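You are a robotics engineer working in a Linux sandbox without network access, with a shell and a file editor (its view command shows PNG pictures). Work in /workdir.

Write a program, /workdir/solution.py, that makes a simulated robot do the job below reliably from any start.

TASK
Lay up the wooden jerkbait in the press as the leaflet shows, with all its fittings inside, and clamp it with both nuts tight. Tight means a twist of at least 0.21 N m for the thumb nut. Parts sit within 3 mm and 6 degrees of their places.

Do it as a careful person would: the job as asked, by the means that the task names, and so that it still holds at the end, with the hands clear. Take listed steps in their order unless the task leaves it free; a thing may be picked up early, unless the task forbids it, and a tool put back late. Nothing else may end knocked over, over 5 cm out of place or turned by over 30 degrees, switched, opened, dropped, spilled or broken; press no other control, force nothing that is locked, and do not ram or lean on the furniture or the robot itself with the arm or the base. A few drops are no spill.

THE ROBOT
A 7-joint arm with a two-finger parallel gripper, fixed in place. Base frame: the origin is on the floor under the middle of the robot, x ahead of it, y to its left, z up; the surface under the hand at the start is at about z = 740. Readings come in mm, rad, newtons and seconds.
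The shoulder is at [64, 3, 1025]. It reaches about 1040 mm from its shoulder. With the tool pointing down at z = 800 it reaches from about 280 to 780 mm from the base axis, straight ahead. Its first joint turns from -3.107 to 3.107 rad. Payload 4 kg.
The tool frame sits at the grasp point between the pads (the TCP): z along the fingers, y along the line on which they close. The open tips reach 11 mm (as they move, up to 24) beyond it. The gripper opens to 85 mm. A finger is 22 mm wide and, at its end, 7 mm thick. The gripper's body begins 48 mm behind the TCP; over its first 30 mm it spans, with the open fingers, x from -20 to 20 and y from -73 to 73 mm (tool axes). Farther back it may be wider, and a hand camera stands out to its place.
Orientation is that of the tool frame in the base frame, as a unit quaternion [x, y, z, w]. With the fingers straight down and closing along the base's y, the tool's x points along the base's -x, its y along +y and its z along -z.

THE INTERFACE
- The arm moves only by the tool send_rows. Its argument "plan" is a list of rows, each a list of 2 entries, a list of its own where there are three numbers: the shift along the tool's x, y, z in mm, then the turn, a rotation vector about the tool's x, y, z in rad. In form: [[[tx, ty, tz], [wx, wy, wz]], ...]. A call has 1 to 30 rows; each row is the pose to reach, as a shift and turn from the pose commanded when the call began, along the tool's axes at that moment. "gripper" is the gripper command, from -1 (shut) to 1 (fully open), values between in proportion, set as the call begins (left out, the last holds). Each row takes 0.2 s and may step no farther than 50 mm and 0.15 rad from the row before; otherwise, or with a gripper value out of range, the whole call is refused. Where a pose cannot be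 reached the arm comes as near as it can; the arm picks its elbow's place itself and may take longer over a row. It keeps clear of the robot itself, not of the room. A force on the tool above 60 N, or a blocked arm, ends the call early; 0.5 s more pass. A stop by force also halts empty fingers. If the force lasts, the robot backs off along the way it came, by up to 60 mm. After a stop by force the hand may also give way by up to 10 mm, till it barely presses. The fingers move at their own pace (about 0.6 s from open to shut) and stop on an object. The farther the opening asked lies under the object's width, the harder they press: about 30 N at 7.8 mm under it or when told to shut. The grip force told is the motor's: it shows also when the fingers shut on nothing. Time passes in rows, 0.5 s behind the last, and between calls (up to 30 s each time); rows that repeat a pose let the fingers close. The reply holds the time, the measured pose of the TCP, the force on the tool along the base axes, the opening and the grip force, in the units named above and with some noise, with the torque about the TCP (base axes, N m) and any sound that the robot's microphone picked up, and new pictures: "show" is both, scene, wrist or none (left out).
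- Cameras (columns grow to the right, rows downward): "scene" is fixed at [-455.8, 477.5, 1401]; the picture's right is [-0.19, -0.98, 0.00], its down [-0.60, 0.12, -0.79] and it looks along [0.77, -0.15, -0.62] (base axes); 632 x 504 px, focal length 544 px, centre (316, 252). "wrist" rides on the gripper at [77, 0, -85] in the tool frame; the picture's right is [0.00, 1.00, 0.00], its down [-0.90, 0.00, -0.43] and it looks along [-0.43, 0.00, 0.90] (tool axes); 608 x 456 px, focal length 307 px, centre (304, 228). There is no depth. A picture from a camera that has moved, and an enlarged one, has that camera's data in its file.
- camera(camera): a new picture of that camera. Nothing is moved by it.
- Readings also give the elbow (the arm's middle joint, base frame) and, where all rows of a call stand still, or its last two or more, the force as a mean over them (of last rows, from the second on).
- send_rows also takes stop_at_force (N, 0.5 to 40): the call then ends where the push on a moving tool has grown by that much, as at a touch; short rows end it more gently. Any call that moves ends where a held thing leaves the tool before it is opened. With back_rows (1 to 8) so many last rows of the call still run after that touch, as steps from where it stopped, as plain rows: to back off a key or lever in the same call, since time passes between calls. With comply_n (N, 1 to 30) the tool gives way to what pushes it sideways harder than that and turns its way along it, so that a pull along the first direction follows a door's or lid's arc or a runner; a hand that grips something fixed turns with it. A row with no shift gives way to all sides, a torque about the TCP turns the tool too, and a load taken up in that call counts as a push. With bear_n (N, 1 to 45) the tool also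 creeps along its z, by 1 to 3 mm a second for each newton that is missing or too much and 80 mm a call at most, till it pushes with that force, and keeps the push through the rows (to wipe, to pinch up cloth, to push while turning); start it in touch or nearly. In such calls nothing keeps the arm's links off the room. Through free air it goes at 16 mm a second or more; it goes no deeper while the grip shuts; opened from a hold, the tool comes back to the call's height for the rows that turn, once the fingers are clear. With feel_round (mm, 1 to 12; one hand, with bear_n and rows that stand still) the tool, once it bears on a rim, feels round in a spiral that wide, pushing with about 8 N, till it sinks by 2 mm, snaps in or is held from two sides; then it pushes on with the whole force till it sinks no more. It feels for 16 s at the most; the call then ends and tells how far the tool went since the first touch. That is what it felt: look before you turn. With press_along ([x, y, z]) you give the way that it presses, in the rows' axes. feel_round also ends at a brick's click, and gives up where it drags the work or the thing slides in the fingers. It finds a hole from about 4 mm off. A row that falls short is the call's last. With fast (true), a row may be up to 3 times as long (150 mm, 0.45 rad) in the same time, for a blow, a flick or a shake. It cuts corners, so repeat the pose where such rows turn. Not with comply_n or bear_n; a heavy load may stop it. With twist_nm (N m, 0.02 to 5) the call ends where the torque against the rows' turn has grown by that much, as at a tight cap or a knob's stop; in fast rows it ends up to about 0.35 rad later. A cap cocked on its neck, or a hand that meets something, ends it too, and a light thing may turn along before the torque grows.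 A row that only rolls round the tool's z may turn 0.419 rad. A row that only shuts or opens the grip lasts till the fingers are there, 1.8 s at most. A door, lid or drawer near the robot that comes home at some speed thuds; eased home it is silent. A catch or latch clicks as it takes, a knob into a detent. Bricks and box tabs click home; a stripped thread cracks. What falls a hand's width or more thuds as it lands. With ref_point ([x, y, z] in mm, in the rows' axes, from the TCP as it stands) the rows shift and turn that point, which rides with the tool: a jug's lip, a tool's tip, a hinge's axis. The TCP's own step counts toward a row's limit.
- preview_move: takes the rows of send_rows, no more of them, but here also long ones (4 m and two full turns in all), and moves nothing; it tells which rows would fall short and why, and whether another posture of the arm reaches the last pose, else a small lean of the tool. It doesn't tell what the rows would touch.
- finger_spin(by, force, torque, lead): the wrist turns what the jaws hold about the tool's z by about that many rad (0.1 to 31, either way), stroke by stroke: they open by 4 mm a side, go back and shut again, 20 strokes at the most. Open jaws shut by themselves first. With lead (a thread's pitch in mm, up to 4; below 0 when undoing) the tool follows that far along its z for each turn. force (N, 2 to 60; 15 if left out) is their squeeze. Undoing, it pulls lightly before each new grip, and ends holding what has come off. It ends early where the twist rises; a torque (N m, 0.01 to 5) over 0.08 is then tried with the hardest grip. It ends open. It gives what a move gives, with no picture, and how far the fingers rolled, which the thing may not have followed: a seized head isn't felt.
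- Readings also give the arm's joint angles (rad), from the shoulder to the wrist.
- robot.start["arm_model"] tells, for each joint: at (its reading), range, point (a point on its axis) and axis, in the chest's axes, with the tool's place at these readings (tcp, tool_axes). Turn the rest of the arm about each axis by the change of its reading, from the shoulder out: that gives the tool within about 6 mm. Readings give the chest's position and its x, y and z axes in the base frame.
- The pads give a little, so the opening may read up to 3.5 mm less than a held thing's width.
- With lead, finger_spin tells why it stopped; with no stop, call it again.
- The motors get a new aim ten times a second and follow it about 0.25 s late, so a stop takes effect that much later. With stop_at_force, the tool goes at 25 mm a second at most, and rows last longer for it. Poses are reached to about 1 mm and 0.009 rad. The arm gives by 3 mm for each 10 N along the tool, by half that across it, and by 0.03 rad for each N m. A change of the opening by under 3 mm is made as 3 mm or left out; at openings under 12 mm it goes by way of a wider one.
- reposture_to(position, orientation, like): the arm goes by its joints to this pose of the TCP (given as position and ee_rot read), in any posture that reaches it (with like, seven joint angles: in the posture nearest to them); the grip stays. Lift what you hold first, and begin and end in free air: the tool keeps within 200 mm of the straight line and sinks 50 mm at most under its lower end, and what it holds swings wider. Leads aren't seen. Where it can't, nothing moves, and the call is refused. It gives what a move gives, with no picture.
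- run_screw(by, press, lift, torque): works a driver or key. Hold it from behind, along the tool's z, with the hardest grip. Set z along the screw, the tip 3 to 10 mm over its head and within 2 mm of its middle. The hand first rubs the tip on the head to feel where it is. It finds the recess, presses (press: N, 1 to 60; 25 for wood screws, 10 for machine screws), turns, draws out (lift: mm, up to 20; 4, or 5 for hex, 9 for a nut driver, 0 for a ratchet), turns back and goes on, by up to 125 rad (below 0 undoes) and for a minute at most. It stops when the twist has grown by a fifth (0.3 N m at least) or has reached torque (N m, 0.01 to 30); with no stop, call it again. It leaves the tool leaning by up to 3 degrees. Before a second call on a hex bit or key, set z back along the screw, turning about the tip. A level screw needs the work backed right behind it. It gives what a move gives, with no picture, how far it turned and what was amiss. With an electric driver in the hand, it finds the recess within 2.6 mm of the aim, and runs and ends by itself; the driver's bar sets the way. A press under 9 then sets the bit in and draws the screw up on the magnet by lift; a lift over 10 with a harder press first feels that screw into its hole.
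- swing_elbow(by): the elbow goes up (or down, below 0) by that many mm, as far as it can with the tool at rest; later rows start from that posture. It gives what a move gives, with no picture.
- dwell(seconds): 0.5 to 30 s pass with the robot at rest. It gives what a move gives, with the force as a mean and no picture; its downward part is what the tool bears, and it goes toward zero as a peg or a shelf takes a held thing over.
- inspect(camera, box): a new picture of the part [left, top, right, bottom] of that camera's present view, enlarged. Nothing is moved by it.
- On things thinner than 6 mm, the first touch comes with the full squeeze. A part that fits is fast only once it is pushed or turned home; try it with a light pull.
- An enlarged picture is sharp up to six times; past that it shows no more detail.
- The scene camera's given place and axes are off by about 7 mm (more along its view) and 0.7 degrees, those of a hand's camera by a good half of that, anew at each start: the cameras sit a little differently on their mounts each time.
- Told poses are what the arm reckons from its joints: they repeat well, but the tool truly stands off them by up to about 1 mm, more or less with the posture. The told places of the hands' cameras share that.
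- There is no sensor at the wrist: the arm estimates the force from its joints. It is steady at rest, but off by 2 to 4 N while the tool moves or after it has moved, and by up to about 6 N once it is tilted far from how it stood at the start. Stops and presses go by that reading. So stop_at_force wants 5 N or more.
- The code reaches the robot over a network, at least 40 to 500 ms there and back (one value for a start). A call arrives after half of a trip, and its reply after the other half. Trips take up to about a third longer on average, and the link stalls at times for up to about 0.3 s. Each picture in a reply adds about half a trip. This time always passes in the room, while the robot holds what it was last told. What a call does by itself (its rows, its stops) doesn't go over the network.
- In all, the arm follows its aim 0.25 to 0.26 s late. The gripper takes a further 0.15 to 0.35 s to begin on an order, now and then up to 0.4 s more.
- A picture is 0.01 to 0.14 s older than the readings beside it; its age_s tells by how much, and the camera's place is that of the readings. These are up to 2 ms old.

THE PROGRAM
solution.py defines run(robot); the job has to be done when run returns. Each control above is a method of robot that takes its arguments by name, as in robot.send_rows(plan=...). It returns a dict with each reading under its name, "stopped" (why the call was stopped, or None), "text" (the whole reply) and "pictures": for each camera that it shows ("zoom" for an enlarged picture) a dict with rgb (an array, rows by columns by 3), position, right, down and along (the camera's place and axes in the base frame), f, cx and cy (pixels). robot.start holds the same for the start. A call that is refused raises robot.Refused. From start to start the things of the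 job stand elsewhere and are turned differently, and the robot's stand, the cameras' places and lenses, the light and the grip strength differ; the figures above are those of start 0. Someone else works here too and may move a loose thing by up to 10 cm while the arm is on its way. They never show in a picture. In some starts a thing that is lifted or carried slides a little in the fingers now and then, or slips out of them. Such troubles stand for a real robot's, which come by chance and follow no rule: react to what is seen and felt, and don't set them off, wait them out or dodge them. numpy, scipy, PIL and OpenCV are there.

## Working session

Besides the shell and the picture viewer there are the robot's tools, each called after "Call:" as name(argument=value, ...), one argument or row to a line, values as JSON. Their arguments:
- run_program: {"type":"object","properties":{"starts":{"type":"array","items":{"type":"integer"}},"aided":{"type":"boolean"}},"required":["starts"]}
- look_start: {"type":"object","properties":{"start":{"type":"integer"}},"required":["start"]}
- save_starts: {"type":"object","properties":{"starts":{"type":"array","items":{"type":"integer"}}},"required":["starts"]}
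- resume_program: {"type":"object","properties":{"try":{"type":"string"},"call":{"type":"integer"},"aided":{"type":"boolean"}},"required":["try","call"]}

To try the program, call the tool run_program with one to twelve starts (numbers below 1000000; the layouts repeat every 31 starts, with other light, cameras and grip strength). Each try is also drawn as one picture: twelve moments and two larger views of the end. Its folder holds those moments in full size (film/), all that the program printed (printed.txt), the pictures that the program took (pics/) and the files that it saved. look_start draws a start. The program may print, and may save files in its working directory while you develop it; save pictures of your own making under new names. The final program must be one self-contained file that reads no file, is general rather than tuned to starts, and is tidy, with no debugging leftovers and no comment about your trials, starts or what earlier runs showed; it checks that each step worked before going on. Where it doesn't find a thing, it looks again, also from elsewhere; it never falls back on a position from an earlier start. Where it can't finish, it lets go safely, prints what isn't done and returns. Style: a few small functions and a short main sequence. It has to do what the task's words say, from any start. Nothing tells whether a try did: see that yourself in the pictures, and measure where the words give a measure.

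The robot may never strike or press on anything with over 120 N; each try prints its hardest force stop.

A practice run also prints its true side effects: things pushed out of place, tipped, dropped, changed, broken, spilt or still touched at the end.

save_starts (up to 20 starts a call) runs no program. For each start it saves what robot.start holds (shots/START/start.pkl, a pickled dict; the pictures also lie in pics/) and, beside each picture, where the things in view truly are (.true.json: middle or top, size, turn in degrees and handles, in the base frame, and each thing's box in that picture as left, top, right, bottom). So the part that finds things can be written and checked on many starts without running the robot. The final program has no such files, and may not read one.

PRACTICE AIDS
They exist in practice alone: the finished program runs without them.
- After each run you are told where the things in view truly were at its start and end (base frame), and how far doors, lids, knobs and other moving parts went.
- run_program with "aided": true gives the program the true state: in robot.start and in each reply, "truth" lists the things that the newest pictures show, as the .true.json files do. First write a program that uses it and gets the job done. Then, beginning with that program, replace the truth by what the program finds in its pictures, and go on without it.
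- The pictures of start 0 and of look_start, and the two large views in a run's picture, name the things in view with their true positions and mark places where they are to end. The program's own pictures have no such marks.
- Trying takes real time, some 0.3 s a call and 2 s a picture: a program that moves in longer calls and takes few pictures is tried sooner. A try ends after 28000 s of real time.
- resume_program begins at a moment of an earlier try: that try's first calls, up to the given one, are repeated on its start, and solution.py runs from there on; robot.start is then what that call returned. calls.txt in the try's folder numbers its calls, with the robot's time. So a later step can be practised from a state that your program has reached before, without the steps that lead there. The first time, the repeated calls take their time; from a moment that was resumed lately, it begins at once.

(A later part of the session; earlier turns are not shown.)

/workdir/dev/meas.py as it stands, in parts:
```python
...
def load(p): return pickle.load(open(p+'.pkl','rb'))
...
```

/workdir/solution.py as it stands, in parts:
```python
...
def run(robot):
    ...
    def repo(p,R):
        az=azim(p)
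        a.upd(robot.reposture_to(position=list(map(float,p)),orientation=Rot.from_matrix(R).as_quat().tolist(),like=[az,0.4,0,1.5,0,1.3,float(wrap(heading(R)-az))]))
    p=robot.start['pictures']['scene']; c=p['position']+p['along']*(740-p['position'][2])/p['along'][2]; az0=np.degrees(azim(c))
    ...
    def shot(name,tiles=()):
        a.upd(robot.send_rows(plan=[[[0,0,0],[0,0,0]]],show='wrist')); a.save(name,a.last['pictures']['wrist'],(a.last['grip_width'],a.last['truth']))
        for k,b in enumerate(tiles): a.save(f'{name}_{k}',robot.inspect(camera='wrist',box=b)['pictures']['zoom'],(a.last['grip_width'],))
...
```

View /workdir/runs/012_start0/film.png

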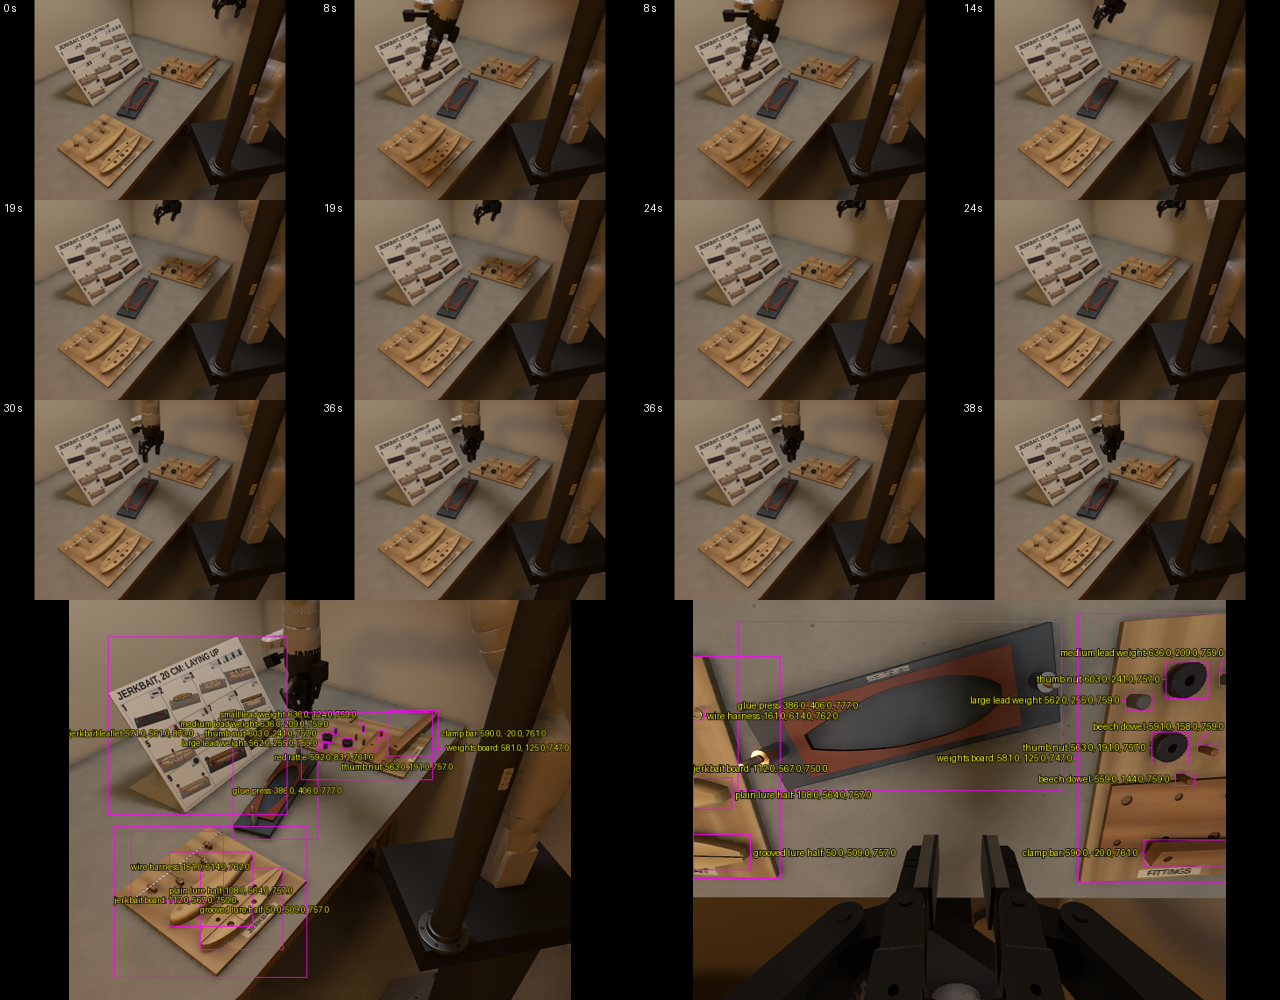

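```bash
cd /workdir; cat > dev/truth0.py <<'E'
import json,glob,numpy as np
def truth0(s):
    out={}
    for f in sorted(glob.glob(f'/workdir/shots/{s%31}/pics/*.true.json')):
        d=json.load(open(f)); d=d if isinstance(d,list) else d.get('things',d)
        for t in d: out[(t['name'],tuple(t['centre']))]=t
    return list(out.values())
E
python3 - <<'E'
import sys; sys.path.insert(0,'dev')
from truth0 import *
print([t for t in truth0(0) if 'leaf' in t['name'] or 'board' in t['name']])
for s in range(31):
    T=truth0(s); L=[t for t in T if 'leaf' in t['name']]
    if not L: print(s,'none'); continue
    L=L[0]; a=np.radians(L['yaw']); R=np.array([[np.cos(a),np.sin(a)],[-np.sin(a),np.cos(a)]]); loc=lambda p:R@(np.array(p[:2])-L['centre'][:2])
    P=[t for t in T if 'press' in t['name']][0]; b=np.radians(P['yaw']); d=np.array([np.cos(b),np.sin(b)])*135
    sm=[loc(t['centre']) for t in T if t['size'][0]<40]; sm=min(sm,key=lambda v:np.hypot(max(abs(v[0])-210,0),max(abs(v[1])-65,0)))
    H=[t for t in T if 'harn' in t['name']][0]
    print(s,L['size'],L['yaw'],L['tilt'],'shoulder',loc([60,0]).round(),'studs',loc(P['centre'][:2]+d).round(),loc(P['centre'][:2]-d).round(),'small',sm.round(),'harn',loc(H['centre']).round())
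E
```

```text
[{'name': 'weights board', 'centre': [581.0, 125.0, 747.0], 'size': [240.0, 310.0, 15.0], 'yaw': -40.0, 'tilt': 0, 'foot_top_z': [740.0, 755.0], 'box': [264, 90, 515, 322]}]
0 none
1 none
2 [420.0, 193.0, 265.0] -56.0 0 shoulder [ 182. -781.] studs [  49. -224.] [  25. -492.] small [ 351. -192.] harn [-258. -320.]
3 none
4 none
5 none
6 none
7 none
8 [420.0, 193.0, 265.0] -46.0 0 shoulder [ -24. -892.] studs [ -85. -476.] [-195. -229.] small [ 259. -265.] harn [-394. -281.]
9 none
10 [420.0, 193.0, 265.0] -38.0 0 shoulder [ -73. -750.] studs [-201. -348.] [  36. -217.] small [ 232. -219.] harn [-372. -188.]
11 none
12 none
13 none
14 none
15 none
16 none
17 none
18 none
19 none
20 none
21 none
22 none
23 none
24 none
25 none
26 [420.0, 193.0, 265.0] -51.0 0 shoulder [  66. -788.] studs [  90. -337.] [-162. -240.] small [ 172. -173.] harn [-368. -250.]
27 none
28 none
29 none
30 [420.0, 193.0, 265.0] -46.0 0 shoulder [ 168. -756.] studs [ -48. -339.] [ 181. -196.] small [ 293. -189.] harn [-280. -228.]
```

```bash
mkdir -p /workdir/src; cd /workdir; cat > src/a_base.py <<'E'
"""Lay up the wooden jerkbait in its press and clamp it with both thumb nuts.

Every part is found by fitting a model of its edges to pictures from the wrist
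camera. Poses are 4 x 4 matrices; lengths are in mm, angles in rad.
"""
import itertools

import cv2
import numpy as np
from numpy.linalg import inv, norm
from scipy import fft
from scipy.interpolate import PchipInterpolator
from scipy.spatial.transform import Rotation

TABLE = 740.0
SHOULDER = np.array([60.0, 0.0, 1025.0])
UP = np.array([0.0, 0.0, 1.0])


class Trouble(Exception):
    """A step did not work out."""


# ---------------------------------------------------------------- geometry

def pose(shift=(0, 0, 0), turn=(0, 0, 0)):
    T = np.eye(4)
    T[:3, :3] = cv2.Rodrigues(np.array(turn, float))[0]
    T[:3, 3] = shift
    return T


def at(x=0.0, y=0.0, z=0.0, yaw=0.0):
    return pose((x, y, z), (0, 0, yaw))


def pitched(angle):
    return pose(turn=(0, angle, 0))


def rolled(angle):
    return pose(turn=(angle, 0, 0))


def turn_of(T):
    return Rotation.from_matrix(T[:3, :3]).as_rotvec()


def apply(T, points):
    return np.asarray(points, float) @ T[:3, :3].T + T[:3, 3]


def unit(v):
    return v / np.maximum(norm(v, axis=-1, keepdims=True), 1e-9)


def wrap(angle):
    return (angle + np.pi) % (2 * np.pi) - np.pi


def azimuth(p):
    return np.arctan2(p[1] - SHOULDER[1], p[0] - SHOULDER[0])


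def radius(p):
    return norm(p[:2] - SHOULDER[:2])


def tilt(T):
    return np.arccos(np.clip(abs(T[2, 2]), 0, 1))


DOWN = rolled(np.pi)


def to_polar(T):
    """A tool pose as azimuth, radius, height, heading against the azimuth, and lean."""
    q = Rotation.from_matrix((T @ DOWN)[:3, :3]).as_quat()
    heading, p = 2 * np.arctan2(q[2], q[3]), T[:3, 3]
    lean = turn_of(at(yaw=-azimuth(p)) @ T @ DOWN @ at(yaw=-heading) @ at(yaw=azimuth(p)))
    return np.array([azimuth(p), radius(p), p[2], wrap(heading - azimuth(p)), lean[0], lean[1]])


def from_polar(az, r, z, heading=0.0, lean_x=0.0, lean_y=0.0):
    return at(*SHOULDER[:2], 0, az) @ pose((r, 0, z), (lean_x, lean_y, 0)) @ at(yaw=heading) @ DOWN


E
cat > src/b_shapes.py <<'E'
# ---------------------------------------------------------------- the parts' shapes
# Edges are rows of: point, direction, the normals of the two faces that meet
# there, and whether it is a crease (else it shows only as a silhouette).

def edge_rows(start, end, normal_a, normal_b, crease):
    columns = np.broadcast_arrays((start + end) / 2, unit(end - start), normal_a, normal_b)
    return np.column_stack(columns + type(columns)([np.full(len(start), float(crease))]))


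def polygon(corners, step=5.0, closed=True):
    corners = np.array(corners, float)
    pairs = zip(corners, np.roll(corners, -1, 0) if closed else corners[1:])
    points = [np.linspace(a, b, max(1, round(norm(b - a) / step)), endpoint=False) for a, b in pairs]
    return np.vstack(points + [corners[:1] if closed else corners[-1:]])


def circle(r, x=0.0, y=0.0, count=24):
    angles = np.linspace(0, 2 * np.pi, count + 1)
    return np.c_[x + r * np.cos(angles), y + r * np.sin(angles)] + 0.003 * r * np.c_[np.cos(angles), np.sin(angles)]


def rectangle(length, width, step=6.0):
    return polygon(np.array([(-1, -1), (1, -1), (1, 1), (-1, 1)]) * (length / 2, width / 2), step)


def fish(xs, widths, grow=0.0):
    """A lure outline, head towards -x."""
    x = np.linspace(xs[0], xs[-1], 41)
    w = PchipInterpolator(xs, widths)(x) + grow
    x[[0, -1]] += (-grow, grow)
    return np.vstack([np.c_[x, -w], [(x[-1], 0)], np.c_[x, w][::-1], [(x[0], 0), (x[0], -w[0])]])


def raised(outline, z):
    return np.c_[outline, np.full(len(outline), float(z))]


def marks(outline, z, facing=UP):
    """A line on a flat face."""
    ring = raised(outline, z)
    return edge_rows(ring[:-1], ring[1:], facing, facing, True)


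def loft(*levels, upright=0, skip=()):
    """The edges of a convex body through (outline, z) levels, from the bottom up."""
    rings = [raised(*level) for level in levels]
    bands = [unit(np.cross(np.diff(a, axis=0), b[1:] + b[:-1] - a[1:] - a[:-1])) for a, b in zip(rings, rings[1:])]
    faces = [-UP] + bands + [UP]
    rows = [edge_rows(ring[:-1], ring[1:], faces[i], faces[i + 1], True)
            for i, ring in enumerate(rings) if i not in skip]
    for a, b, band in zip(rings, rings[1:], bands):
        if upright and b[0, 2] - a[0, 2] > 3:
            cuts = [a[:-1] + (b - a)[:-1] * t for t in np.linspace(0.05, 0.95, upright + 1)]
            rows += [edge_rows(c, d, np.roll(band, 1, 0), band, False) for c, d in zip(cuts, cuts[1:])]
    return np.vstack(rows)


def rod(*levels, x=0.0, y=0.0, **options):
    return loft(*[(circle(r, x, y), z) for r, z in levels], **options)


def peg_edges(r):
    return rod((r - 1.2, -10), (r, -8.8), (r, 8.8), (r - 1.2, 10), upright=10)


LURE_X = [-100, -91, -82, -72, -60, -45, -20, 0, 10, 20, 30, 60, 75, 90, 100]
LURE_W = [4.6, 12.2, 16.9, 20.4, 23.4, 26, 26.9, 26.75, 26.3, 25.2, 23.6, 18, 14.3, 10, 6.9]
FLANK_X = [-96, -88, -82, -72, -60, -45, -20, 0, 10, 20, 30, 60, 75, 90, 96]
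FLANK_W = [3.4, 9.5, 12.6, 16.3, 19.3, 21.9, 22.6, 22.7, 22.3, 21.2, 19.6, 13.9, 10.2, 5.9, 4.1]
OUTLINE, FLANK = fish(LURE_X, LURE_W), fish(FLANK_X, FLANK_W)
HOLES = [(-46, -12.5, 6.2), (-12, -13.5, 7.4), (13, -12.5, 5.1), (-8, 13.5, 6.2), (-52, 12, 4.3), (40, 11, 4.3)]
DROPS = [(-29, -26.5), (34, -23)]
STUDS = (-135.0, 135.0)

PRESS_BASE = np.vstack(
    [marks(rectangle(310, 90, 10), -17), marks(rectangle(230, 72), -11)]
    + [rod((8, -17), (8, 17), x=x, upright=6, skip=[0]) for x in STUDS]
    + [rod((4, 21), (4, 40), (3, 41), x=x, upright=6, skip=[0, 1]) for x in STUDS])
PRESS_EDGES = np.vstack([PRESS_BASE, marks(fish(LURE_X, LURE_W, 0.8), -11)])
GROOVED_EDGES = np.vstack(
    [marks(OUTLINE, 0)] + [marks(circle(r, x, y), 0) for x, y, r in HOLES]
    + [marks(polygon([(-97, y), (97, y)], 8, False), 0) for y in (-2, 2)]
    + [marks(polygon([(x + dx, -3), (x + dx, y)], 5, False), 0) for x, y in DROPS for dx in (-2, 2)])
PLAIN_EDGES = np.vstack(
    [loft((OUTLINE, 0), (OUTLINE, 11), (FLANK, 17)), marks(circle(5, -75, 3.4), 17), marks(circle(1.8, -75, 3.4, 12), 17)])
HARNESS_EDGES = np.vstack(
    [marks(polygon([(-103, 0), (103, 0)], 4, False), 0)]
    + [marks(polygon([(x, -2), (x, -30)], 3, False), 0) for x, _ in DROPS]
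    + [marks(circle(4.6, x, y, 12), 0) for x, y in [(-107.6, 0), (107.6, 0)] + [(x, -34.6) for x, _ in DROPS]])
BAR_EDGES = np.vstack(
    [loft((rectangle(300, 28), 0), (rectangle(300, 28), 16))] + [marks(circle(5.25, x), 16) for x in STUDS])
NUT_EDGES = np.vstack(
    [rod((15.3, 5), (15.3, 15.7), (14, 17), upright=4), marks(circle(5.1), 17), marks(circle(8.5), 0, -UP)])
LEAFLET_EDGES = np.vstack([marks(polygon([(-210, 0), (210, 0)], 6, False), 0)]
                          + [edge_rows(line[:-1], line[1:], UP, UP, True) for line in
                             [np.linspace((x, 0, 0), (x, 141, 265), 40) for x in (-210, 210)]])


E
cat > src/c_vision.py <<'E'
# ---------------------------------------------------------------- seeing

MOUNT = pose((77, 0, -85)) @ pitched(-np.radians(25.45)) @ at(yaw=np.pi / 2)


def tip_depth(width):
    """How far the finger tips reach beyond the TCP at this opening."""
    return np.sqrt(57.15 ** 2 - (width / 2 - 5.83) ** 2) - 33.1


def hand_boxes(width):
    """The hand as boxes (low corner, high corner) in the tool frame, on the side of +y."""
    y, tip = width / 2, tip_depth(width)
    return np.array([[(-11, y, tip - 12), (11, y + 6.6, tip)],
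                     [(-11, y, tip - 38), (11, y + 13, tip - 12)],
                     [(-19, max(y - 8, 0), -48), (19, y + 32, tip - 40)],
                     [(-20, 0, -78), (20, 73, -48)],
                     [(-48, 0, -310), (48, 48, -78)],
                     [(45, 0, -120), (102, 48, -72)]])


def corners(box):
    return np.array(list(itertools.product(*box.T)))


def edge_field(image, blur=0.7):
    """Colour gradients as complex numbers with the angle doubled, and their noise level."""
    smooth = cv2.GaussianBlur(np.sqrt(image.astype(np.float32) + 4), (0, 0), blur)
    gradient = cv2.Sobel(smooth, -1, 1, 0) + 1j * cv2.Sobel(smooth, -1, 0, 1)
    field = (gradient.astype(np.complex64) ** 2).sum(2)
    return field, max(6 * float(np.median(abs(field[::3, ::3]))), 0.1)


def blurred(field, sigma):
    return cv2.GaussianBlur(field.real, (0, 0), sigma) + 1j * cv2.GaussianBlur(field.imag, (0, 0), sigma)


def sample(image, uv):
    """Bilinear look-up at pixel places given as complex numbers."""
    uv = np.atleast_2d(uv)
    return cv2.remap(image, uv.real.astype(np.float32), uv.imag.astype(np.float32), cv2.INTER_LINEAR)


class View:
    """One picture with its camera pose, its edges and the part of it that nothing hides."""

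    def __init__(self, picture, camera):
        self.rgb, self.f = picture["rgb"], picture["f"]
        self.centre = complex(picture["cx"] - 0.5, picture["cy"] - 0.5)
        self.camera, self.inverse = camera, inv(camera)
        field, self.noise = edge_field(self.rgb)
        self.field = np.dstack([field.real, field.imag])
        self.free = np.zeros(field.shape, np.uint8)
        self.free[2:-2, 2:-2] = 1

    def project(self, points):
        p = apply(self.inverse, points)
        return self.centre + self.f * (p[..., 0] + 1j * p[..., 1]) / np.maximum(p[..., 2], 10)

    def hull(self, points):
        uv = self.project(points)
        return cv2.convexHull(np.c_[uv.real, uv.imag].round().astype(np.int32))

    def hide(self, points):
        outline = self.hull(points)
        cv2.fillConvexPoly(self.free, outline, 0)
        cv2.polylines(self.free, [outline], True, 0, 5)

    def contour(self, edges, T):
        """The edge points that show: place in the part, pixel, normal, and its change with the place."""
        to_camera = self.inverse @ T
        sight = inv(to_camera)[:3, 3] - edges[:, :3]
        front_a, front_b = (sight * edges[:, 6:9]).sum(1) > 0, (sight * edges[:, 9:12]).sum(1) > 0
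        edges = edges[np.where(edges[:, 12] > 0, front_a | front_b, front_a ^ front_b)]
        uv = self.project(apply(T, edges[:, :3]))
        shown = sample(self.free, uv)[0] > 0 if len(uv) else []
        edges, uv = edges[shown], uv[shown]
        normal = 1j * (self.project(apply(T, edges[:, :3] + 0.1 * edges[:, 3:6])) - uv)
        normal /= abs(normal) + 1e-12
        ray = (uv - self.centre) / self.f
        slope = np.c_[normal.real, normal.imag, -(normal * ray.conj()).real]
        slope *= self.f / np.maximum(apply(to_camera, edges[:, :3])[:, 2:], 10)
        return edges[:, :3], uv, normal, slope @ to_camera[:3, :3]

    def nearest_edges(self, uv, normal, sigma):
        """For each point, how far along its normal a matching edge lies, and how sure that is."""
        steps = np.arange(-np.ceil(2.5 * sigma) - 1, np.ceil(2.5 * sigma) + 1.5, 0.5 if sigma < 3 else 1.0)
        line = uv[:, None] + normal[:, None] * steps
        field = sample(self.field, line).view(np.complex64)[..., 0]
        power = np.maximum(2 * (field * normal[:, None].conj() ** 2).real - abs(field), 0) * sample(self.free, line)
        height = np.sqrt(power)
        before, here, after = height[:, :-2], height[:, 1:-1], height[:, 2:]
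        peak = (here > before) & (here >= after)
        shift = 0.5 * (before - after) / np.minimum(before - 2 * here + after, -1e-9)
        offset = steps[1:-1] + np.where(peak, shift, 0) * (steps[1] - steps[0])
        weight = peak * here ** 2 / (here ** 2 + self.noise) * np.exp(-0.5 * (offset / sigma) ** 2)
        pull = weight * here ** 0.5
        return (pull * offset).sum(1) / (pull.sum(1) + 1e-9), weight.max(1)

    def colour(self, points):
        """The median colour within the outline of these points."""
        mask = cv2.fillConvexPoly(np.zeros_like(self.free), self.hull(points), 1) & self.free
        return np.median(self.rgb[mask > 0], axis=0) + 3.0 if mask.sum() > 8 else None


def matches(views, edges, T, tolerance):
    """Per view: the model's visible points, their slopes, edge offsets, weights and the tolerance in px."""
    for view in views:
        points, uv, normal, slope = view.contour(getattr(view, "edges", edges), T)
        if len(points) >= 4:
            sigma = np.hypot(tolerance * np.median(norm(slope, axis=1)), 0.6)
            yield (points, slope, *view.nearest_edges(uv, normal, sigma), sigma)


def support(views, edges, T, tolerance=0.4):
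    """The share of the model's visible edges that the pictures bear out."""
    weights = [weight for _, _, _, weight, _ in matches(views, edges, T, tolerance)]
    return sum(w.sum() for w in weights) / (sum(len(w) for w in weights) + 10)


def fit(views, edges, guess, slack, coarse=3.0, fine=0.25):
    """Move the model onto the pictures' edges; slack is how far each of its six freedoms may be off."""
    prior = np.diag(1 / np.array(slack, float) ** 2)
    T, moved = guess, np.zeros(6)
    for tolerance in np.geomspace(coarse, fine, 7).repeat(2):
        stiffness, pull = prior.copy(), -prior @ moved
        for points, slope, offset, weight, sigma in matches(views, edges, T, tolerance):
            rows = np.c_[slope, np.cross(points, slope)]
            weighted = rows.T * weight / (3 * sigma ** 2)
            stiffness += weighted @ rows
            pull += weighted @ offset
        step = np.linalg.solve(stiffness, pull)
        T, moved = T @ pose(step[:3], step[3:]), moved + step
    return T


def plan_view(views, centre, size, cell, z):
    """The edges of all views, laid on the level plane at height z."""
    steps = (np.arange(size) - size // 2) * cell
    grid = np.dstack([*np.meshgrid(centre[0] + steps, centre[1] + steps), np.full((size, size), z)])
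    total, count = np.zeros((size, size), np.complex64), np.zeros((size, size), np.float32)
    for view in views:
        uv = view.project(grid)
        seen = cv2.erode(sample(view.free, uv), np.ones((3, 3), np.uint8))
        if seen.any():
            pixels = cell * view.f / (view.camera[2, 3] - z)
            field, _ = edge_field(sample(cv2.GaussianBlur(view.rgb, (0, 0), 0.4 * pixels), uv), 0.5)
            total += seen * field / (cv2.GaussianBlur(abs(field), (0, 0), 1.5) + 2 * view.noise)
            count += seen
    return blurred(total / (count + 0.5), 0.8)


def candidates(views, edges, rests, centre, reach):
    """Poses near the centre at which the part's plan matches, for each way it may rest."""
    extent = norm(edges[:, :2], axis=1).max()
    cell = 1.0 if extent < 30 else 2.5
    size = fft.next_fast_len(int(2 * (reach + extent) / cell))
    spectra = {}
    for rest, yaws in rests:
        points, facing = apply(rest, edges[:, :3]), edges[:, 6:12].reshape(-1, 2, 3) @ rest[2, :3] > 1e-3
        shown = np.where(edges[:, 12] > 0, facing.any(1), facing[:, 0] ^ facing[:, 1])
        z = 3 * round(np.median(points[shown, 2]) / 3)
        if z not in spectra:
            spectra[z] = fft.fft2(plan_view(views, centre, size, cell, z))
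        place = (points[shown] @ (1, 1j, 0)) / cell
        normal = 1j * (edges[shown, 3:6] @ rest[:3, :3].T @ (1, 1j, 0))
        best, best_yaw = np.full((size, size), -1, np.float32), np.zeros((size, size))
        for yaw in yaws:
            spot, kernel = place * np.exp(1j * yaw), np.zeros((size, size), np.complex64)
            np.add.at(kernel, (spot.imag.round().astype(int), spot.real.round().astype(int)),
                      (normal * np.exp(1j * yaw)) ** 2 / len(spot))
            score = fft.ifft2(spectra[z] * fft.fft2(kernel).conj()).real
            best_yaw[score > best] = yaw
            best = np.maximum(best, score)
        rows, columns = np.nonzero(best == cv2.dilate(best, np.ones((7, 7), np.uint8)))
        for k in np.argsort(-best[rows, columns])[:25]:
            x, y = centre[:2] + (np.array([columns[k], rows[k]]) - size // 2) * cell
            yield at(x, y, 0, best_yaw[rows[k], columns[k]]) @ rest


def finger_edges(width):
    """The edges of both finger pads that the wrist camera sees."""
    y, tip = width / 2 + 0.08, tip_depth(width)
    lines = [((11, y + 6.55, tip - 12), (11, y + 6.55, tip - 6)), ((11, y + 1.54, tip - 35), (11, y + 1.54, tip - 7)),
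             ((11, y + 2.2, tip - 37.56), (11, y + 6.2, tip - 37.56)), ((-11, y, tip - 25), (-11, y, tip - 7)),
             ((10.23, y + 1, tip - 2.34), (10.23, y + 6, tip - 2.34)), ((6, y, tip), (-6, y, tip))]
    runs = [np.linspace(a, b, 11) * (1, side, 1) for a, b in lines for side in (-1, 1)]
    return np.vstack([edge_rows(run[:-1], run[1:], -UP, -UP, True) for run in runs])


E
cat > dev/dv.py <<'E'
import sys,glob,pickle,time,json,os
sys.path.insert(0,'/workdir/dev')
import numpy as np
np.set_printoptions(suppress=True,precision=2,linewidth=200)
def source(): return ''.join(open(f).read() for f in sorted(glob.glob('/workdir/src/[a-y]_*.py')))
exec(compile(source(),'lure','exec'),globals())
def load(p): return pickle.load(open(p+'.pkl','rb'))
def axes(pic):
    T=np.eye(4); T[:3,:3]=Rotation.from_matrix(np.c_[pic['right'],pic['down'],pic['along']]).as_matrix(); return T
def oldview(d,mount,width=None):
    tool=axes(d['pic'])@inv(MOUNT); tool[:3,3]=d['pos']; v=View(d['pic'],tool@mount)
    if width is not None:
        for b in hand_boxes(width)[:4]:
            for s in (1,-1): v.hide(apply(tool,corners(b)*(1,s,1)))
    return v
def draw(v,items,scale=1,crop=None,mask=False,tol=.4):
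    im=(255*(v.rgb/255.)**.75).astype(np.uint8)[...,::-1].copy()
    if mask: im[v.free==0]//=2; im[v.free==0,0]+=60
    o=0
    if crop is not None:
        c=v.project(crop[0]); w=crop[1]*v.f/norm(v.camera[:3,3]-crop[0]); scale=400/w; o=c-w/2*(1+1j)
        im=cv2.warpAffine(im,np.array([[scale,0,-o.real*scale],[0,scale,-o.imag*scale]]),(400,400),flags=cv2.INTER_CUBIC)
    elif scale!=1: im=cv2.warpAffine(im,np.array([[scale,0,0],[0,scale,0.]]),(int(im.shape[1]*scale),int(im.shape[0]*scale)),flags=cv2.INTER_CUBIC)
    for e,T in items:
        p,uv,n,sl=v.contour(e,T)
        if len(p)<1: continue
        off,w=v.nearest_edges(uv,n,np.hypot(tol*np.median(norm(sl,axis=1)),.6))
        for q,k in zip((uv-o)*scale,w): cv2.circle(im,(int(q.real*8),int(q.imag*8)),8,(0,int(255*k),int(255*(1-k))),-1,cv2.LINE_AA,3)
    return im
def sheet(ims,cols,name='/workdir/dev/t1.png'):
    h=max(i.shape[0] for i in ims); w=max(i.shape[1] for i in ims)
    ims=[cv2.copyMakeBorder(i,0,h-i.shape[0],0,w-i.shape[1],0) for i in ims]
    while len(ims)%cols: ims.append(ims[0]*0)
    cv2.imwrite(name,np.vstack([np.hstack(ims[i:i+cols]) for i in range(0,len(ims),cols)]))
def desc(T): return f"{T[:3,3].round(1)} yaw {np.degrees(np.arctan2(T[1,0],T[0,0])):.2f} tilt {np.degrees(np.arccos(np.clip(T[2,2],-1,1))):.1f}"
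def oldcal(s):
    vs=[]
    for n in ['g1_0','g1_1','g-0.5_0']:
        d=load(f'/workdir/runs/012_start{s}/{n}'); v=View(d['pic'],MOUNT); v.edges=finger_edges(d['extra'][0]); vs.append(v)
    G=[at(*g) for g in itertools.product(np.arange(-6,7,2.),repeat=3)]
    G.sort(key=lambda T:-support(vs,None,T,1.0))
    F=[fit(vs,None,T,(5,5,5,.01,.01,.01),1.5,.05) for T in G[:4]]; S=[support(vs,None,T,.15) for T in F]
    return F,S,vs
E
cat > dev/t_cal.py <<'E'
from dv import *
ims=[];M={}
for s in (0,19,30):
    t=time.time(); F,S,vs=oldcal(s); print(s,time.time()-t)
    for T,q in zip(F,S): print('  ',T[:3,3],turn_of(T)*1000,round(q,2))
    E=F[np.argmax(S)]; M[s]=inv(E)@MOUNT; ims+=[draw(v,[(v.edges,E)],tol=.15) for v in vs]
pickle.dump(M,open('/workdir/dev/M.pkl','wb'))
sheet(ims[:3]+[draw(oldview(load('/workdir/runs/012_start0/'+n),M[0],w),[],mask=True) for n,w in [('g1',85),('g-0.5',21.2),('s1',85)]],3)
E
cd dev; python3 t_cal.py
```

```text
0 0.4304823875427246
   [-2.9   0.52  1.49] [8.03 3.83 8.88] 0.83
   [-2.9   0.52  1.49] [8.03 3.82 8.87] 0.83
   [-2.9   0.52  1.49] [8.02 3.83 8.86] 0.83
   [-2.9   0.52  1.49] [8.03 3.82 8.87] 0.83
19 0.4281482696533203
   [ 0.81  2.6  -1.06] [-0.46  1.81  4.99] 0.86
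   [ 0.82  2.6  -1.06] [-0.49  1.81  4.96] 0.86
   [ 0.82  2.6  -1.06] [-0.45  1.8   5.01] 0.86
   [ 0.82  2.6  -1.06] [-0.48  1.81  4.98] 0.86
30 0.4407157897949219
   [ 1.13  4.56 -4.15] [-5.1   5.04  1.84] 0.94
   [ 1.13  4.56 -4.15] [-5.1   5.05  1.84] 0.94
   [ 1.13  4.56 -4.15] [-5.09  5.04  1.84] 0.94
   [ 1.13  4.56 -4.15] [-5.1   5.05  1.84] 0.94
```

View /workdir/dev/t1.png

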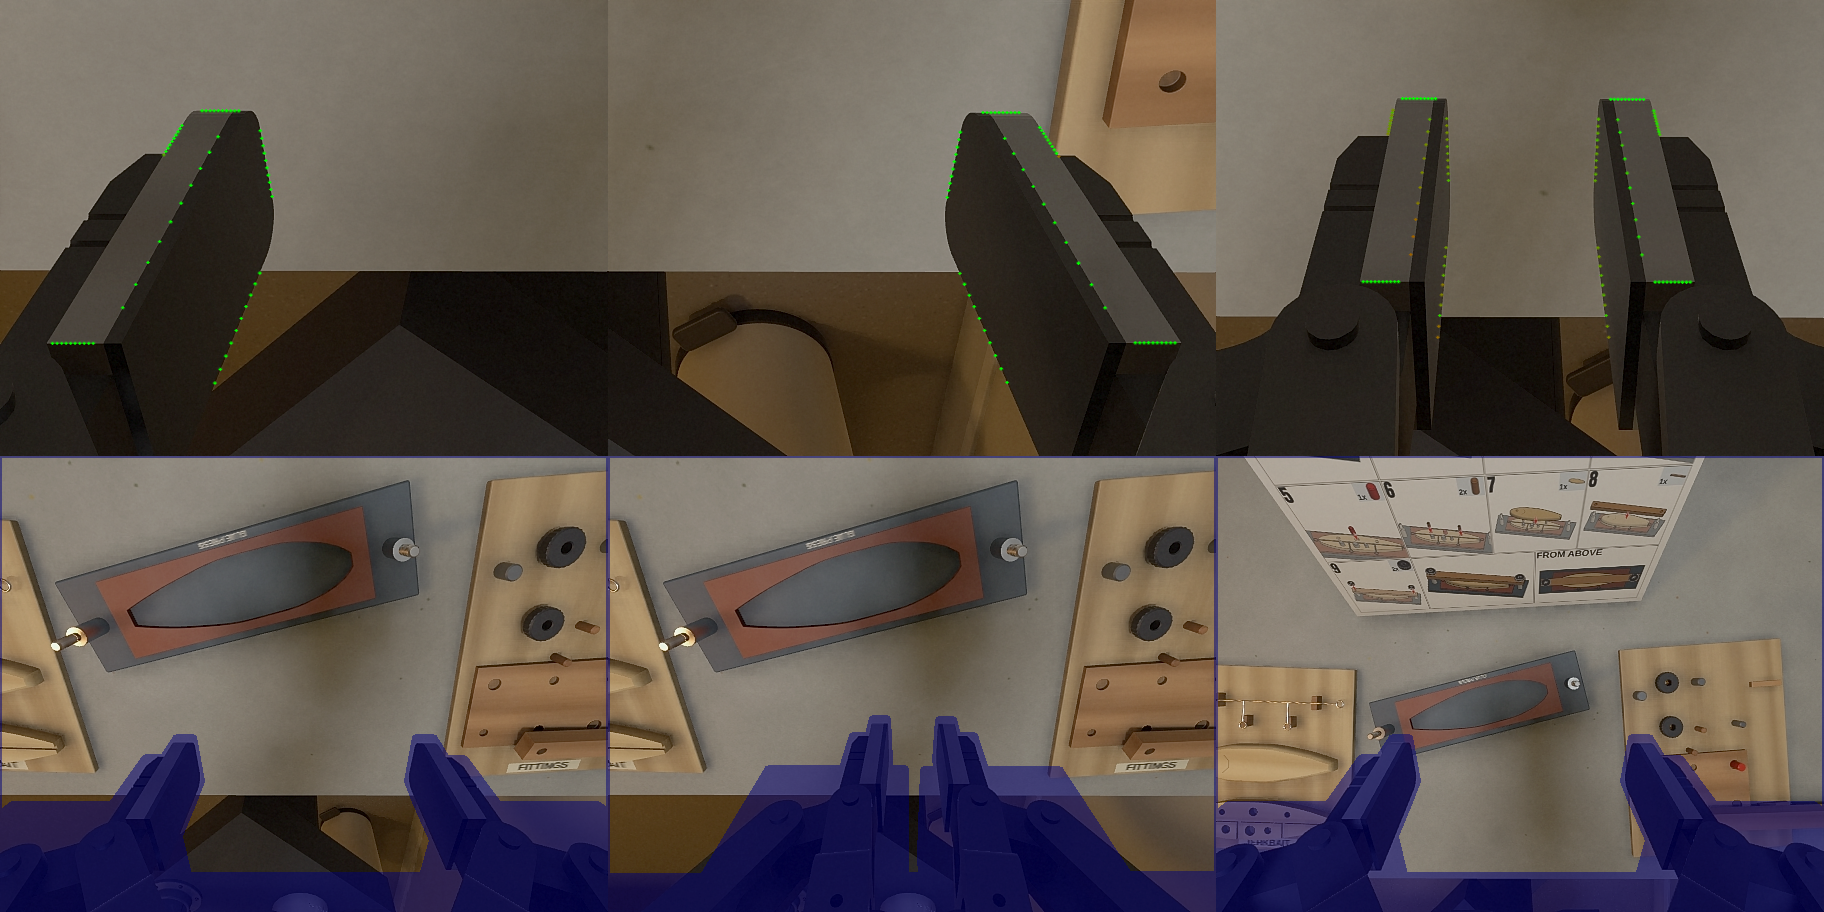

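```bash
cd /workdir; python3 - <<'E'
p='src/c_vision.py'; s=open(p).read()
s=s.replace("""                     [(-19, max(y - 8, 0), -48), (19, y + 32, tip - 40)],
""","""                     [(-19, max(y - 4, 0), tip - 54), (19, y + 19, tip - 41)],
                     [(-19, max(y - 16, 0), -48), (19, y + 35, tip - 52)],
""")
open(p,'w').write(s)
p='dev/dv.py'; s=open(p).read(); s=s.replace("hand_boxes(width)[:4]","hand_boxes(width)[:5]"); open(p,'w').write(s)
E
cat > dev/t_big.py <<'E'
from dv import *
M=pickle.load(open('M.pkl','rb')); ims=[]
Y=np.radians(np.arange(0,360,3.))
K={'glue press':(PRESS_EDGES,772),'grooved lure half':(GROOVED_EDGES,766),'plain lure half':(PLAIN_EDGES,749),'wire harness':(HARNESS_EDGES,762),'clamp bar':(BAR_EDGES,755)}
for s in (0,19,30):
    vs=[oldview(load(f'/workdir/runs/012_start{s}/s{i}'),M[s],85) for i in range(3)]; TT=pickle.load(open(f'/workdir/runs/012_start{s}/T.pkl','rb'))
    print([round(v.noise,2) for v in vs])
    c=vs[1].camera[:3,3]; items=[]
    for n,(e,z) in K.items():
        t=time.time(); C=list(candidates(vs,e,[(at(z=z),Y)],c,520)); t1=time.time()
        C.sort(key=lambda T:-support(vs,e,T,2.0))
        F=[fit(vs,e,T,(10,10,5,.02,.05,.1),4) for T in C[:6]]; S=[support(vs,e,T) for T in F]; o=np.argsort(S)[::-1]
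        tr=[t for t in TT if t['name']==n]; tr=tr[0] if tr else dict(centre=0,yaw=0,tilt=0)
        print(s,n,round(t1-t,1),round(time.time()-t1,1),desc(F[o[0]]),np.array(S)[o],'|',tr['centre'],tr['yaw'],tr['tilt']); items.append((e,F[o[0]]))
    ims+=[draw(v,items) for v in vs]
sheet(ims[:6],3)
E
cd dev; python3 t_big.py
```

```text
[2.54, 2.94, 2.16]
0 glue press 0.6 0.2 [386.1 406.5 772.7] yaw 149.78 tilt 0.1 [0.79 0.39 0.34 0.25 0.23 0.21] | [386.0, 406.0, 777.0] 150.0 0
0 grooved lure half 0.4 0.1 [ 50.3 509.4 767.1] yaw -46.54 tilt 0.1 [0.86 0.36 0.34 0.31 0.29 0.26] | [50.0, 509.0, 757.0] -47.0 0
0 plain lure half 0.4 0.1 [109.4 564.2 749.9] yaw -46.87 tilt 4.4 [0.48 0.47 0.38 0.35 0.31 0.28] | [108.0, 564.0, 757.0] -47.0 0
0 wire harness 0.5 0.1 [ 50.  383.  759.8] yaw -45.47 tilt 0.9 [0.56 0.54 0.54 0.52 0.51 0.51] | [161.0, 614.0, 762.0] -47.0 0
0 clamp bar 0.6 0.1 [587.7 -19.9 747.8] yaw 136.34 tilt 3.4 [0.58 0.38 0.36 0.28 0.26 0.24] | [590.0, -20.0, 761.0] 135.0 13
[1.62, 2.2, 1.57]
19 glue press 0.6 0.2 [380.  324.6 773.8] yaw 146.33 tilt 0.4 [0.72 0.35 0.35 0.25 0.23 0.22] | [381.0, 325.0, 777.0] 146.0 0
19 grooved lure half 0.4 0.1 [ 80.5 477.9 767. ] yaw -47.28 tilt 0.3 [0.81 0.34 0.24 0.22 0.21 0.21] | [81.0, 479.0, 757.0] -47.0 0
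19 plain lure half 0.4 0.1 [140.1 532.3 750.6] yaw -47.58 tilt 5.6 [0.54 0.45 0.31 0.3  0.29 0.29] | [139.0, 533.0, 757.0] -47.0 0
19 wire harness 0.5 0.1 [126.8 308.8 761.8] yaw -45.04 tilt 0.2 [0.53 0.5  0.5  0.49 0.44 0.38] | [193.0, 582.0, 762.0] -47.0 0
19 clamp bar 0.6 0.1 [679.2  22.6 754.5] yaw 40.09 tilt 0.6 [0.75 0.53 0.51 0.5  0.32 0.27] | [680.0, 23.0, 763.0] 40.0 0
[1.8, 2.39, 1.42]
30 glue press 0.6 0.2 [341.  412.5 772.4] yaw 166.16 tilt 0.1 [0.77 0.39 0.33 0.22 0.21 0.21] | [341.0, 412.0, 777.0] 166.0 0
30 grooved lure half 0.4 0.1 [ -4.4 612.7 766.1] yaw -60.06 tilt 0.3 [0.81 0.36 0.35 0.31 0.28 0.28] | [-5.0, 613.0, 757.0] -60.0 0
30 plain lure half 0.4 0.1 [ 63.9 653.6 746.7] yaw -60.58 tilt 2.8 [0.62 0.29 0.28 0.28 0.28 0.25] | [65.0, 653.0, 757.0] -60.0 0
30 wire harness 0.5 0.1 [267.6 169.2 758.9] yaw -45.99 tilt 0.4 [0.53 0.47 0.46 0.46 0.44 0.44] | [128.0, 689.0, 762.0] -60.0 0
30 clamp bar 0.6 0.1 [600.6  98.5 754.9] yaw 40.68 tilt 0.3 [0.79 0.56 0.32 0.31 0.28 0.26] | [600.0, 99.0, 763.0] 41.0 0
```

View /workdir/dev/t1.png

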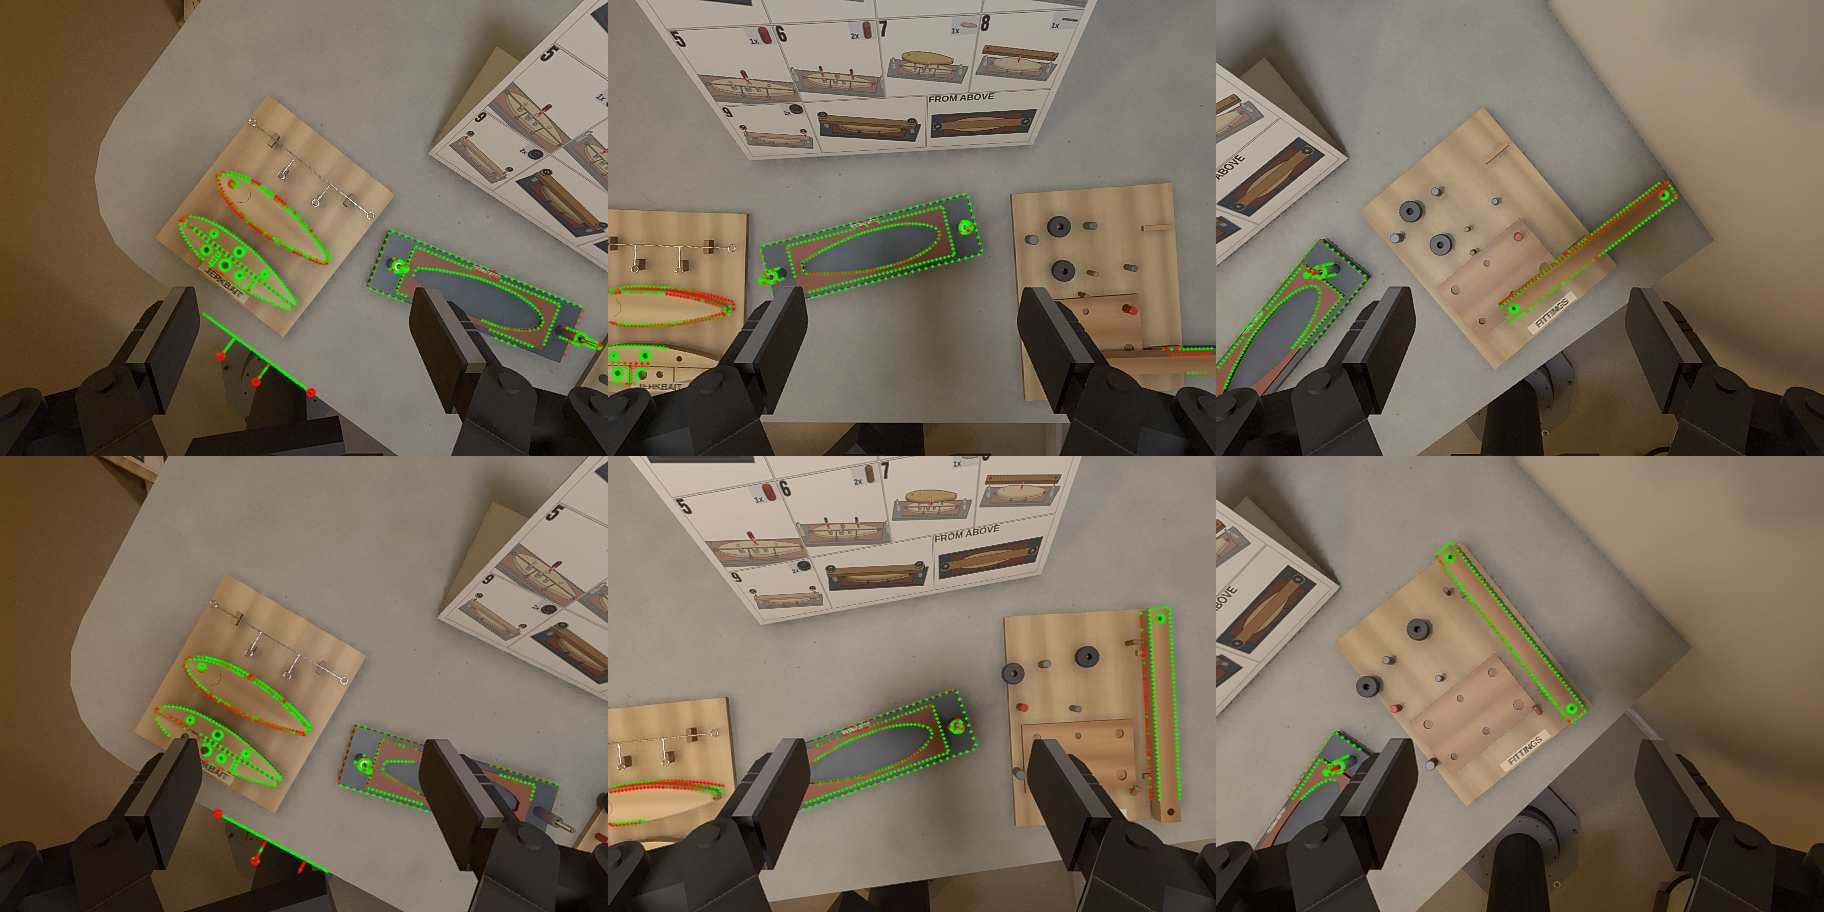

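```bash
cd /workdir; cat > src/d_arm.py <<'E'
# ---------------------------------------------------------------- the arm

def reachable(T):
    """Whether the arm, elbow up, gets to this tool pose with some room in its joints."""
    wrist = T[:3, 3] - 309.5 * T[:3, 2] - SHOULDER
    span = norm(wrist)
    if not 260 < span < 727 or abs(to_polar(T)[3]) > 2.85:
        return False
    out = (420.8 ** 2 - 314.3 ** 2 + span ** 2) / (2 * span)
    elbow = out * unit(wrist) + np.sqrt(420.8 ** 2 - out ** 2) * unit(UP - unit(wrist) * wrist[2] / span)
    return unit(wrist - elbow) @ T[:3, 2] > np.cos(1.98)


def path(start, goal, step=45.0):
    """Poses from start to goal, round the robot, turning the way that the wrist allows."""
    a, b = to_polar(start), to_polar(goal)
    b[0] = a[0] + wrap(b[0] - a[0])
    d = b - a
    length = norm([d[0] * max(a[1], b[1]), d[1], d[2]])
    turn = abs(d[0] + d[3]) + norm(d[4:]) + abs(d[3]) * max(norm(a[4:]), norm(b[4:]))
    count = int(max(np.ceil(length / step), np.ceil(turn / 0.135), 1))
    return [from_polar(*(a + d * k / count)) for k in range(1, count + 1)]


class Arm:
    """Moves the tool and takes pictures; keeps track of the pose last commanded."""

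    SCATTER = np.diag([0.3, 0.3, 0.3, 0.003, 0.003, 0.003]) ** 2

    def __init__(self, robot):
        self.robot, self.mount = robot, MOUNT
        self.lens = robot.start["pictures"]["wrist"]
        self.read(robot.start)
        self.forget_aim()

    def read(self, reply):
        self.reply, self.width = reply, max(reply["grip_width"], 0.0)
        self.tool = pose(reply["position"], Rotation.from_quat(reply["ee_rot"]).as_rotvec())

    def forget_aim(self):
        self.aim, self.doubt = self.tool.copy(), 100 * self.SCATTER

    def update_aim(self, aim, in_free_air):
        """The tool lands scattered round the commanded pose: a Kalman filter finds that pose again."""
        carry = np.eye(6)
        carry[:3, 3:] = np.cross(np.eye(3), aim[:3, 3] - self.aim[:3, 3]).T
        self.aim, self.doubt = aim, carry @ self.doubt @ carry.T + 0.01 * self.SCATTER
        error = np.r_[self.tool[:3, 3] - aim[:3, 3], turn_of(self.tool @ inv(aim))]
        if in_free_air and (norm(error[:3]) > 3 or norm(error[3:]) > 0.03):
            self.forget_aim()
        elif in_free_air:
            gain = self.doubt @ inv(self.doubt + self.SCATTER)
            fix = gain @ error
            self.aim = pose(aim[:3, 3] + fix[:3], turn_of(pose(turn=fix[3:]) @ aim))
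            self.doubt -= gain @ self.doubt

    def follow(self, poses, **options):
        """Go through the poses; returns why the arm stopped early, if it did."""
        for first in range(0, len(poses), 20):
            leg = poses[first:first + 20]
            steps = [inv(self.aim) @ T for T in leg]
            plan = [[T[:3, 3].tolist(), turn_of(T).tolist()] for T in steps]
            self.read(self.robot.send_rows(plan=plan, **options))
            if self.reply["stopped"]:
                self.forget_aim()
                return self.reply["stopped"]
            self.update_aim(leg[-1], norm(plan[-1][0]) > 3 and not set(options) - {"gripper"})
        return None

    def move(self, *goals, step=45.0, **options):
        poses = [self.aim]
        for goal in goals:
            poses += path(poses[-1], goal, step)
        return self.follow(poses[1:] + poses[-1:], **options)

    def grip(self, width):
        self.follow([self.aim], gripper=float(np.clip(width / 42.5 - 1, -1, 1)))
        return self.width

    def picture(self, box=None):
        if box is None:
            picture = self.robot.camera(camera="wrist")["pictures"]["wrist"]
        else:
            picture = self.robot.inspect(camera="wrist", box=[int(b) for b in box])["pictures"]["zoom"]
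        axes = np.column_stack([picture[name] for name in ("right", "down", "along")])
        self.tool[:3, :3] = Rotation.from_matrix(axes @ MOUNT[:3, :3].T).as_matrix()
        return picture

    def box_round(self, points):
        """The part of the wrist picture that holds these points."""
        p = apply(inv(self.tool @ self.mount), points)
        uv = self.lens["f"] * p[:, :2] / np.maximum(p[:, 2:], 10) + (self.lens["cx"], self.lens["cy"])
        full = np.array(self.lens["rgb"].shape[1::-1])
        size = full * np.clip((np.ptp(uv, axis=0) / full).max(), 0.2, 1)
        low = np.clip((uv.min(0) + uv.max(0) - size) / 2, 0, full - size)
        return np.r_[low, low + size].round()

    def look(self, box=None):
        view = View(self.picture(box), self.tool @ self.mount)
        for block, side in itertools.product(hand_boxes(self.width)[:5], (1, -1)):
            view.hide(apply(self.tool, corners(block) * (1, side, 1)))
        return view

    def look_in_tiles(self):
        height, width = self.lens["rgb"].shape[:2]
        return [self.look((x, y, x + width // 2, y + height // 2)) for x in (0, width // 2) for y in (0, height // 2)]

    def unwind(self):
        """Take up the plain posture: elbow up, tool down, camera outwards."""
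        az, r, z = to_polar(self.tool)[:3]
        for goal in (from_polar(az, 430, max(z, 1020), heading) for heading in (0, 1.0, 2.0)):
            try:
                self.read(self.robot.reposture_to(
                    position=goal[:3, 3].tolist(), orientation=Rotation.from_matrix(goal[:3, :3]).as_quat().tolist(),
                    like=[az, 0.3, 0, 1.5, 0, 1.3, to_polar(goal)[3]]))
                return self.forget_aim()
            except self.robot.Refused:
                pass

    def calibrate(self):
        """Find how the wrist camera sits on its mount from where it sees the finger pads."""
        views = []
        for width, sides in ((25, [(-1, 1)]), (85, [(-1,), (1,)])):
            edges = finger_edges(self.grip(width))
            for side in sides:
                points = edges[np.isin(np.sign(edges[:, 1]), side), :3]
                box = self.box_round(apply(self.tool, np.vstack([points - 6, points + 6])))
                views.append(View(self.picture(box), MOUNT))
                views[-1].edges = edges
        guesses = sorted((at(*shift) for shift in itertools.product(range(-8, 9, 2), repeat=3)),
                         key=lambda T: -support(views, None, T, 1.0))
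        fits = [fit(views, None, T, (5, 5, 5, 0.01, 0.01, 0.01), 1.5, 0.05) for T in guesses[:6]]
        best = max(fits, key=lambda T: support(views, None, T, 0.15))
        self.mount = inv(best) @ MOUNT
        return support(views, None, best, 0.15)


E
cat > dev/recorder.py <<'E'


# ---- development recorder
import pickle as _pickle, traceback as _traceback, time as _time
class _Recorder:
    def __init__(self, robot):
        self._robot, self.Refused, self.start, self._f = robot, robot.Refused, robot.start, open("rec.pkl", "wb")
        self.n = 0
        _pickle.dump(robot.start, self._f)
    def __getattr__(self, name):
        def call(**kw):
            self.n += 1
            try:
                r = getattr(self._robot, name)(**kw)
            except self.Refused as e:
                _pickle.dump((name, kw, str(e)), self._f); self._f.flush(); raise
            c = dict(r); c["pictures"] = {k: {a: b for a, b in p.items() if a != "rgb"} for k, p in (r.get("pictures") or {}).items()}
            _pickle.dump((name, kw, c), self._f); self._f.flush()
            return r
        return call
_run = run
def run(robot):
    global log
    rec = _Recorder(robot); f = open("log.txt", "w")
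    def log(*a): print(f"[{rec.n}]", *a, file=f, flush=True)
    np.set_printoptions(suppress=True, precision=2, linewidth=200)
    try: _run(rec)
    except Exception: _traceback.print_exc(limit=-3); _traceback.print_exc(file=f); f.flush()
    print("calls", rec.n, "cpu", round(_time.process_time()))
E
cat > dev/build.sh <<'E'
#!/bin/bash
# build.sh [main file] : development build with recorder
cd /workdir; cat src/[a-y]_*.py ${1:-src/z_main.py} dev/recorder.py > solution.py; python3 -m py_compile solution.py
E
chmod +x dev/build.sh
cat > dev/m_sweep.py <<'E'
def run(robot):
    arm = Arm(robot); arm.unwind(); log(arm.reply['joint angles'])
    eye = robot.start["pictures"]["scene"]
    aim = eye["position"] + eye["along"] * (TABLE - eye["position"][2]) / eye["along"][2]
    az = azimuth(aim)
    arm.move(from_polar(az, 440, 1000))
    print('cal', round(arm.calibrate(), 2)); _pickle.dump(arm.mount, open('mount.pkl', 'wb'))
    for d, r, z, p in [(50, 570, 1020, .52), (25, 510, 1020, .52), (0, 490, 1020, .44), (-22, 510, 1020, .44), (-44, 490, 1020, .44), (-34, 620, 1010, .35), (-12, 610, 1010, .35)]:
        stop = arm.move(from_polar(az + np.radians(d), r, z) @ pitched(p)); log(stop, arm.reply['joint angles'], reachable(arm.aim), (inv(arm.aim) @ arm.tool)[:3, 3])
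        arm.look_in_tiles()
E
dev/build.sh dev/m_sweep.py
```

```text
(no output)
```

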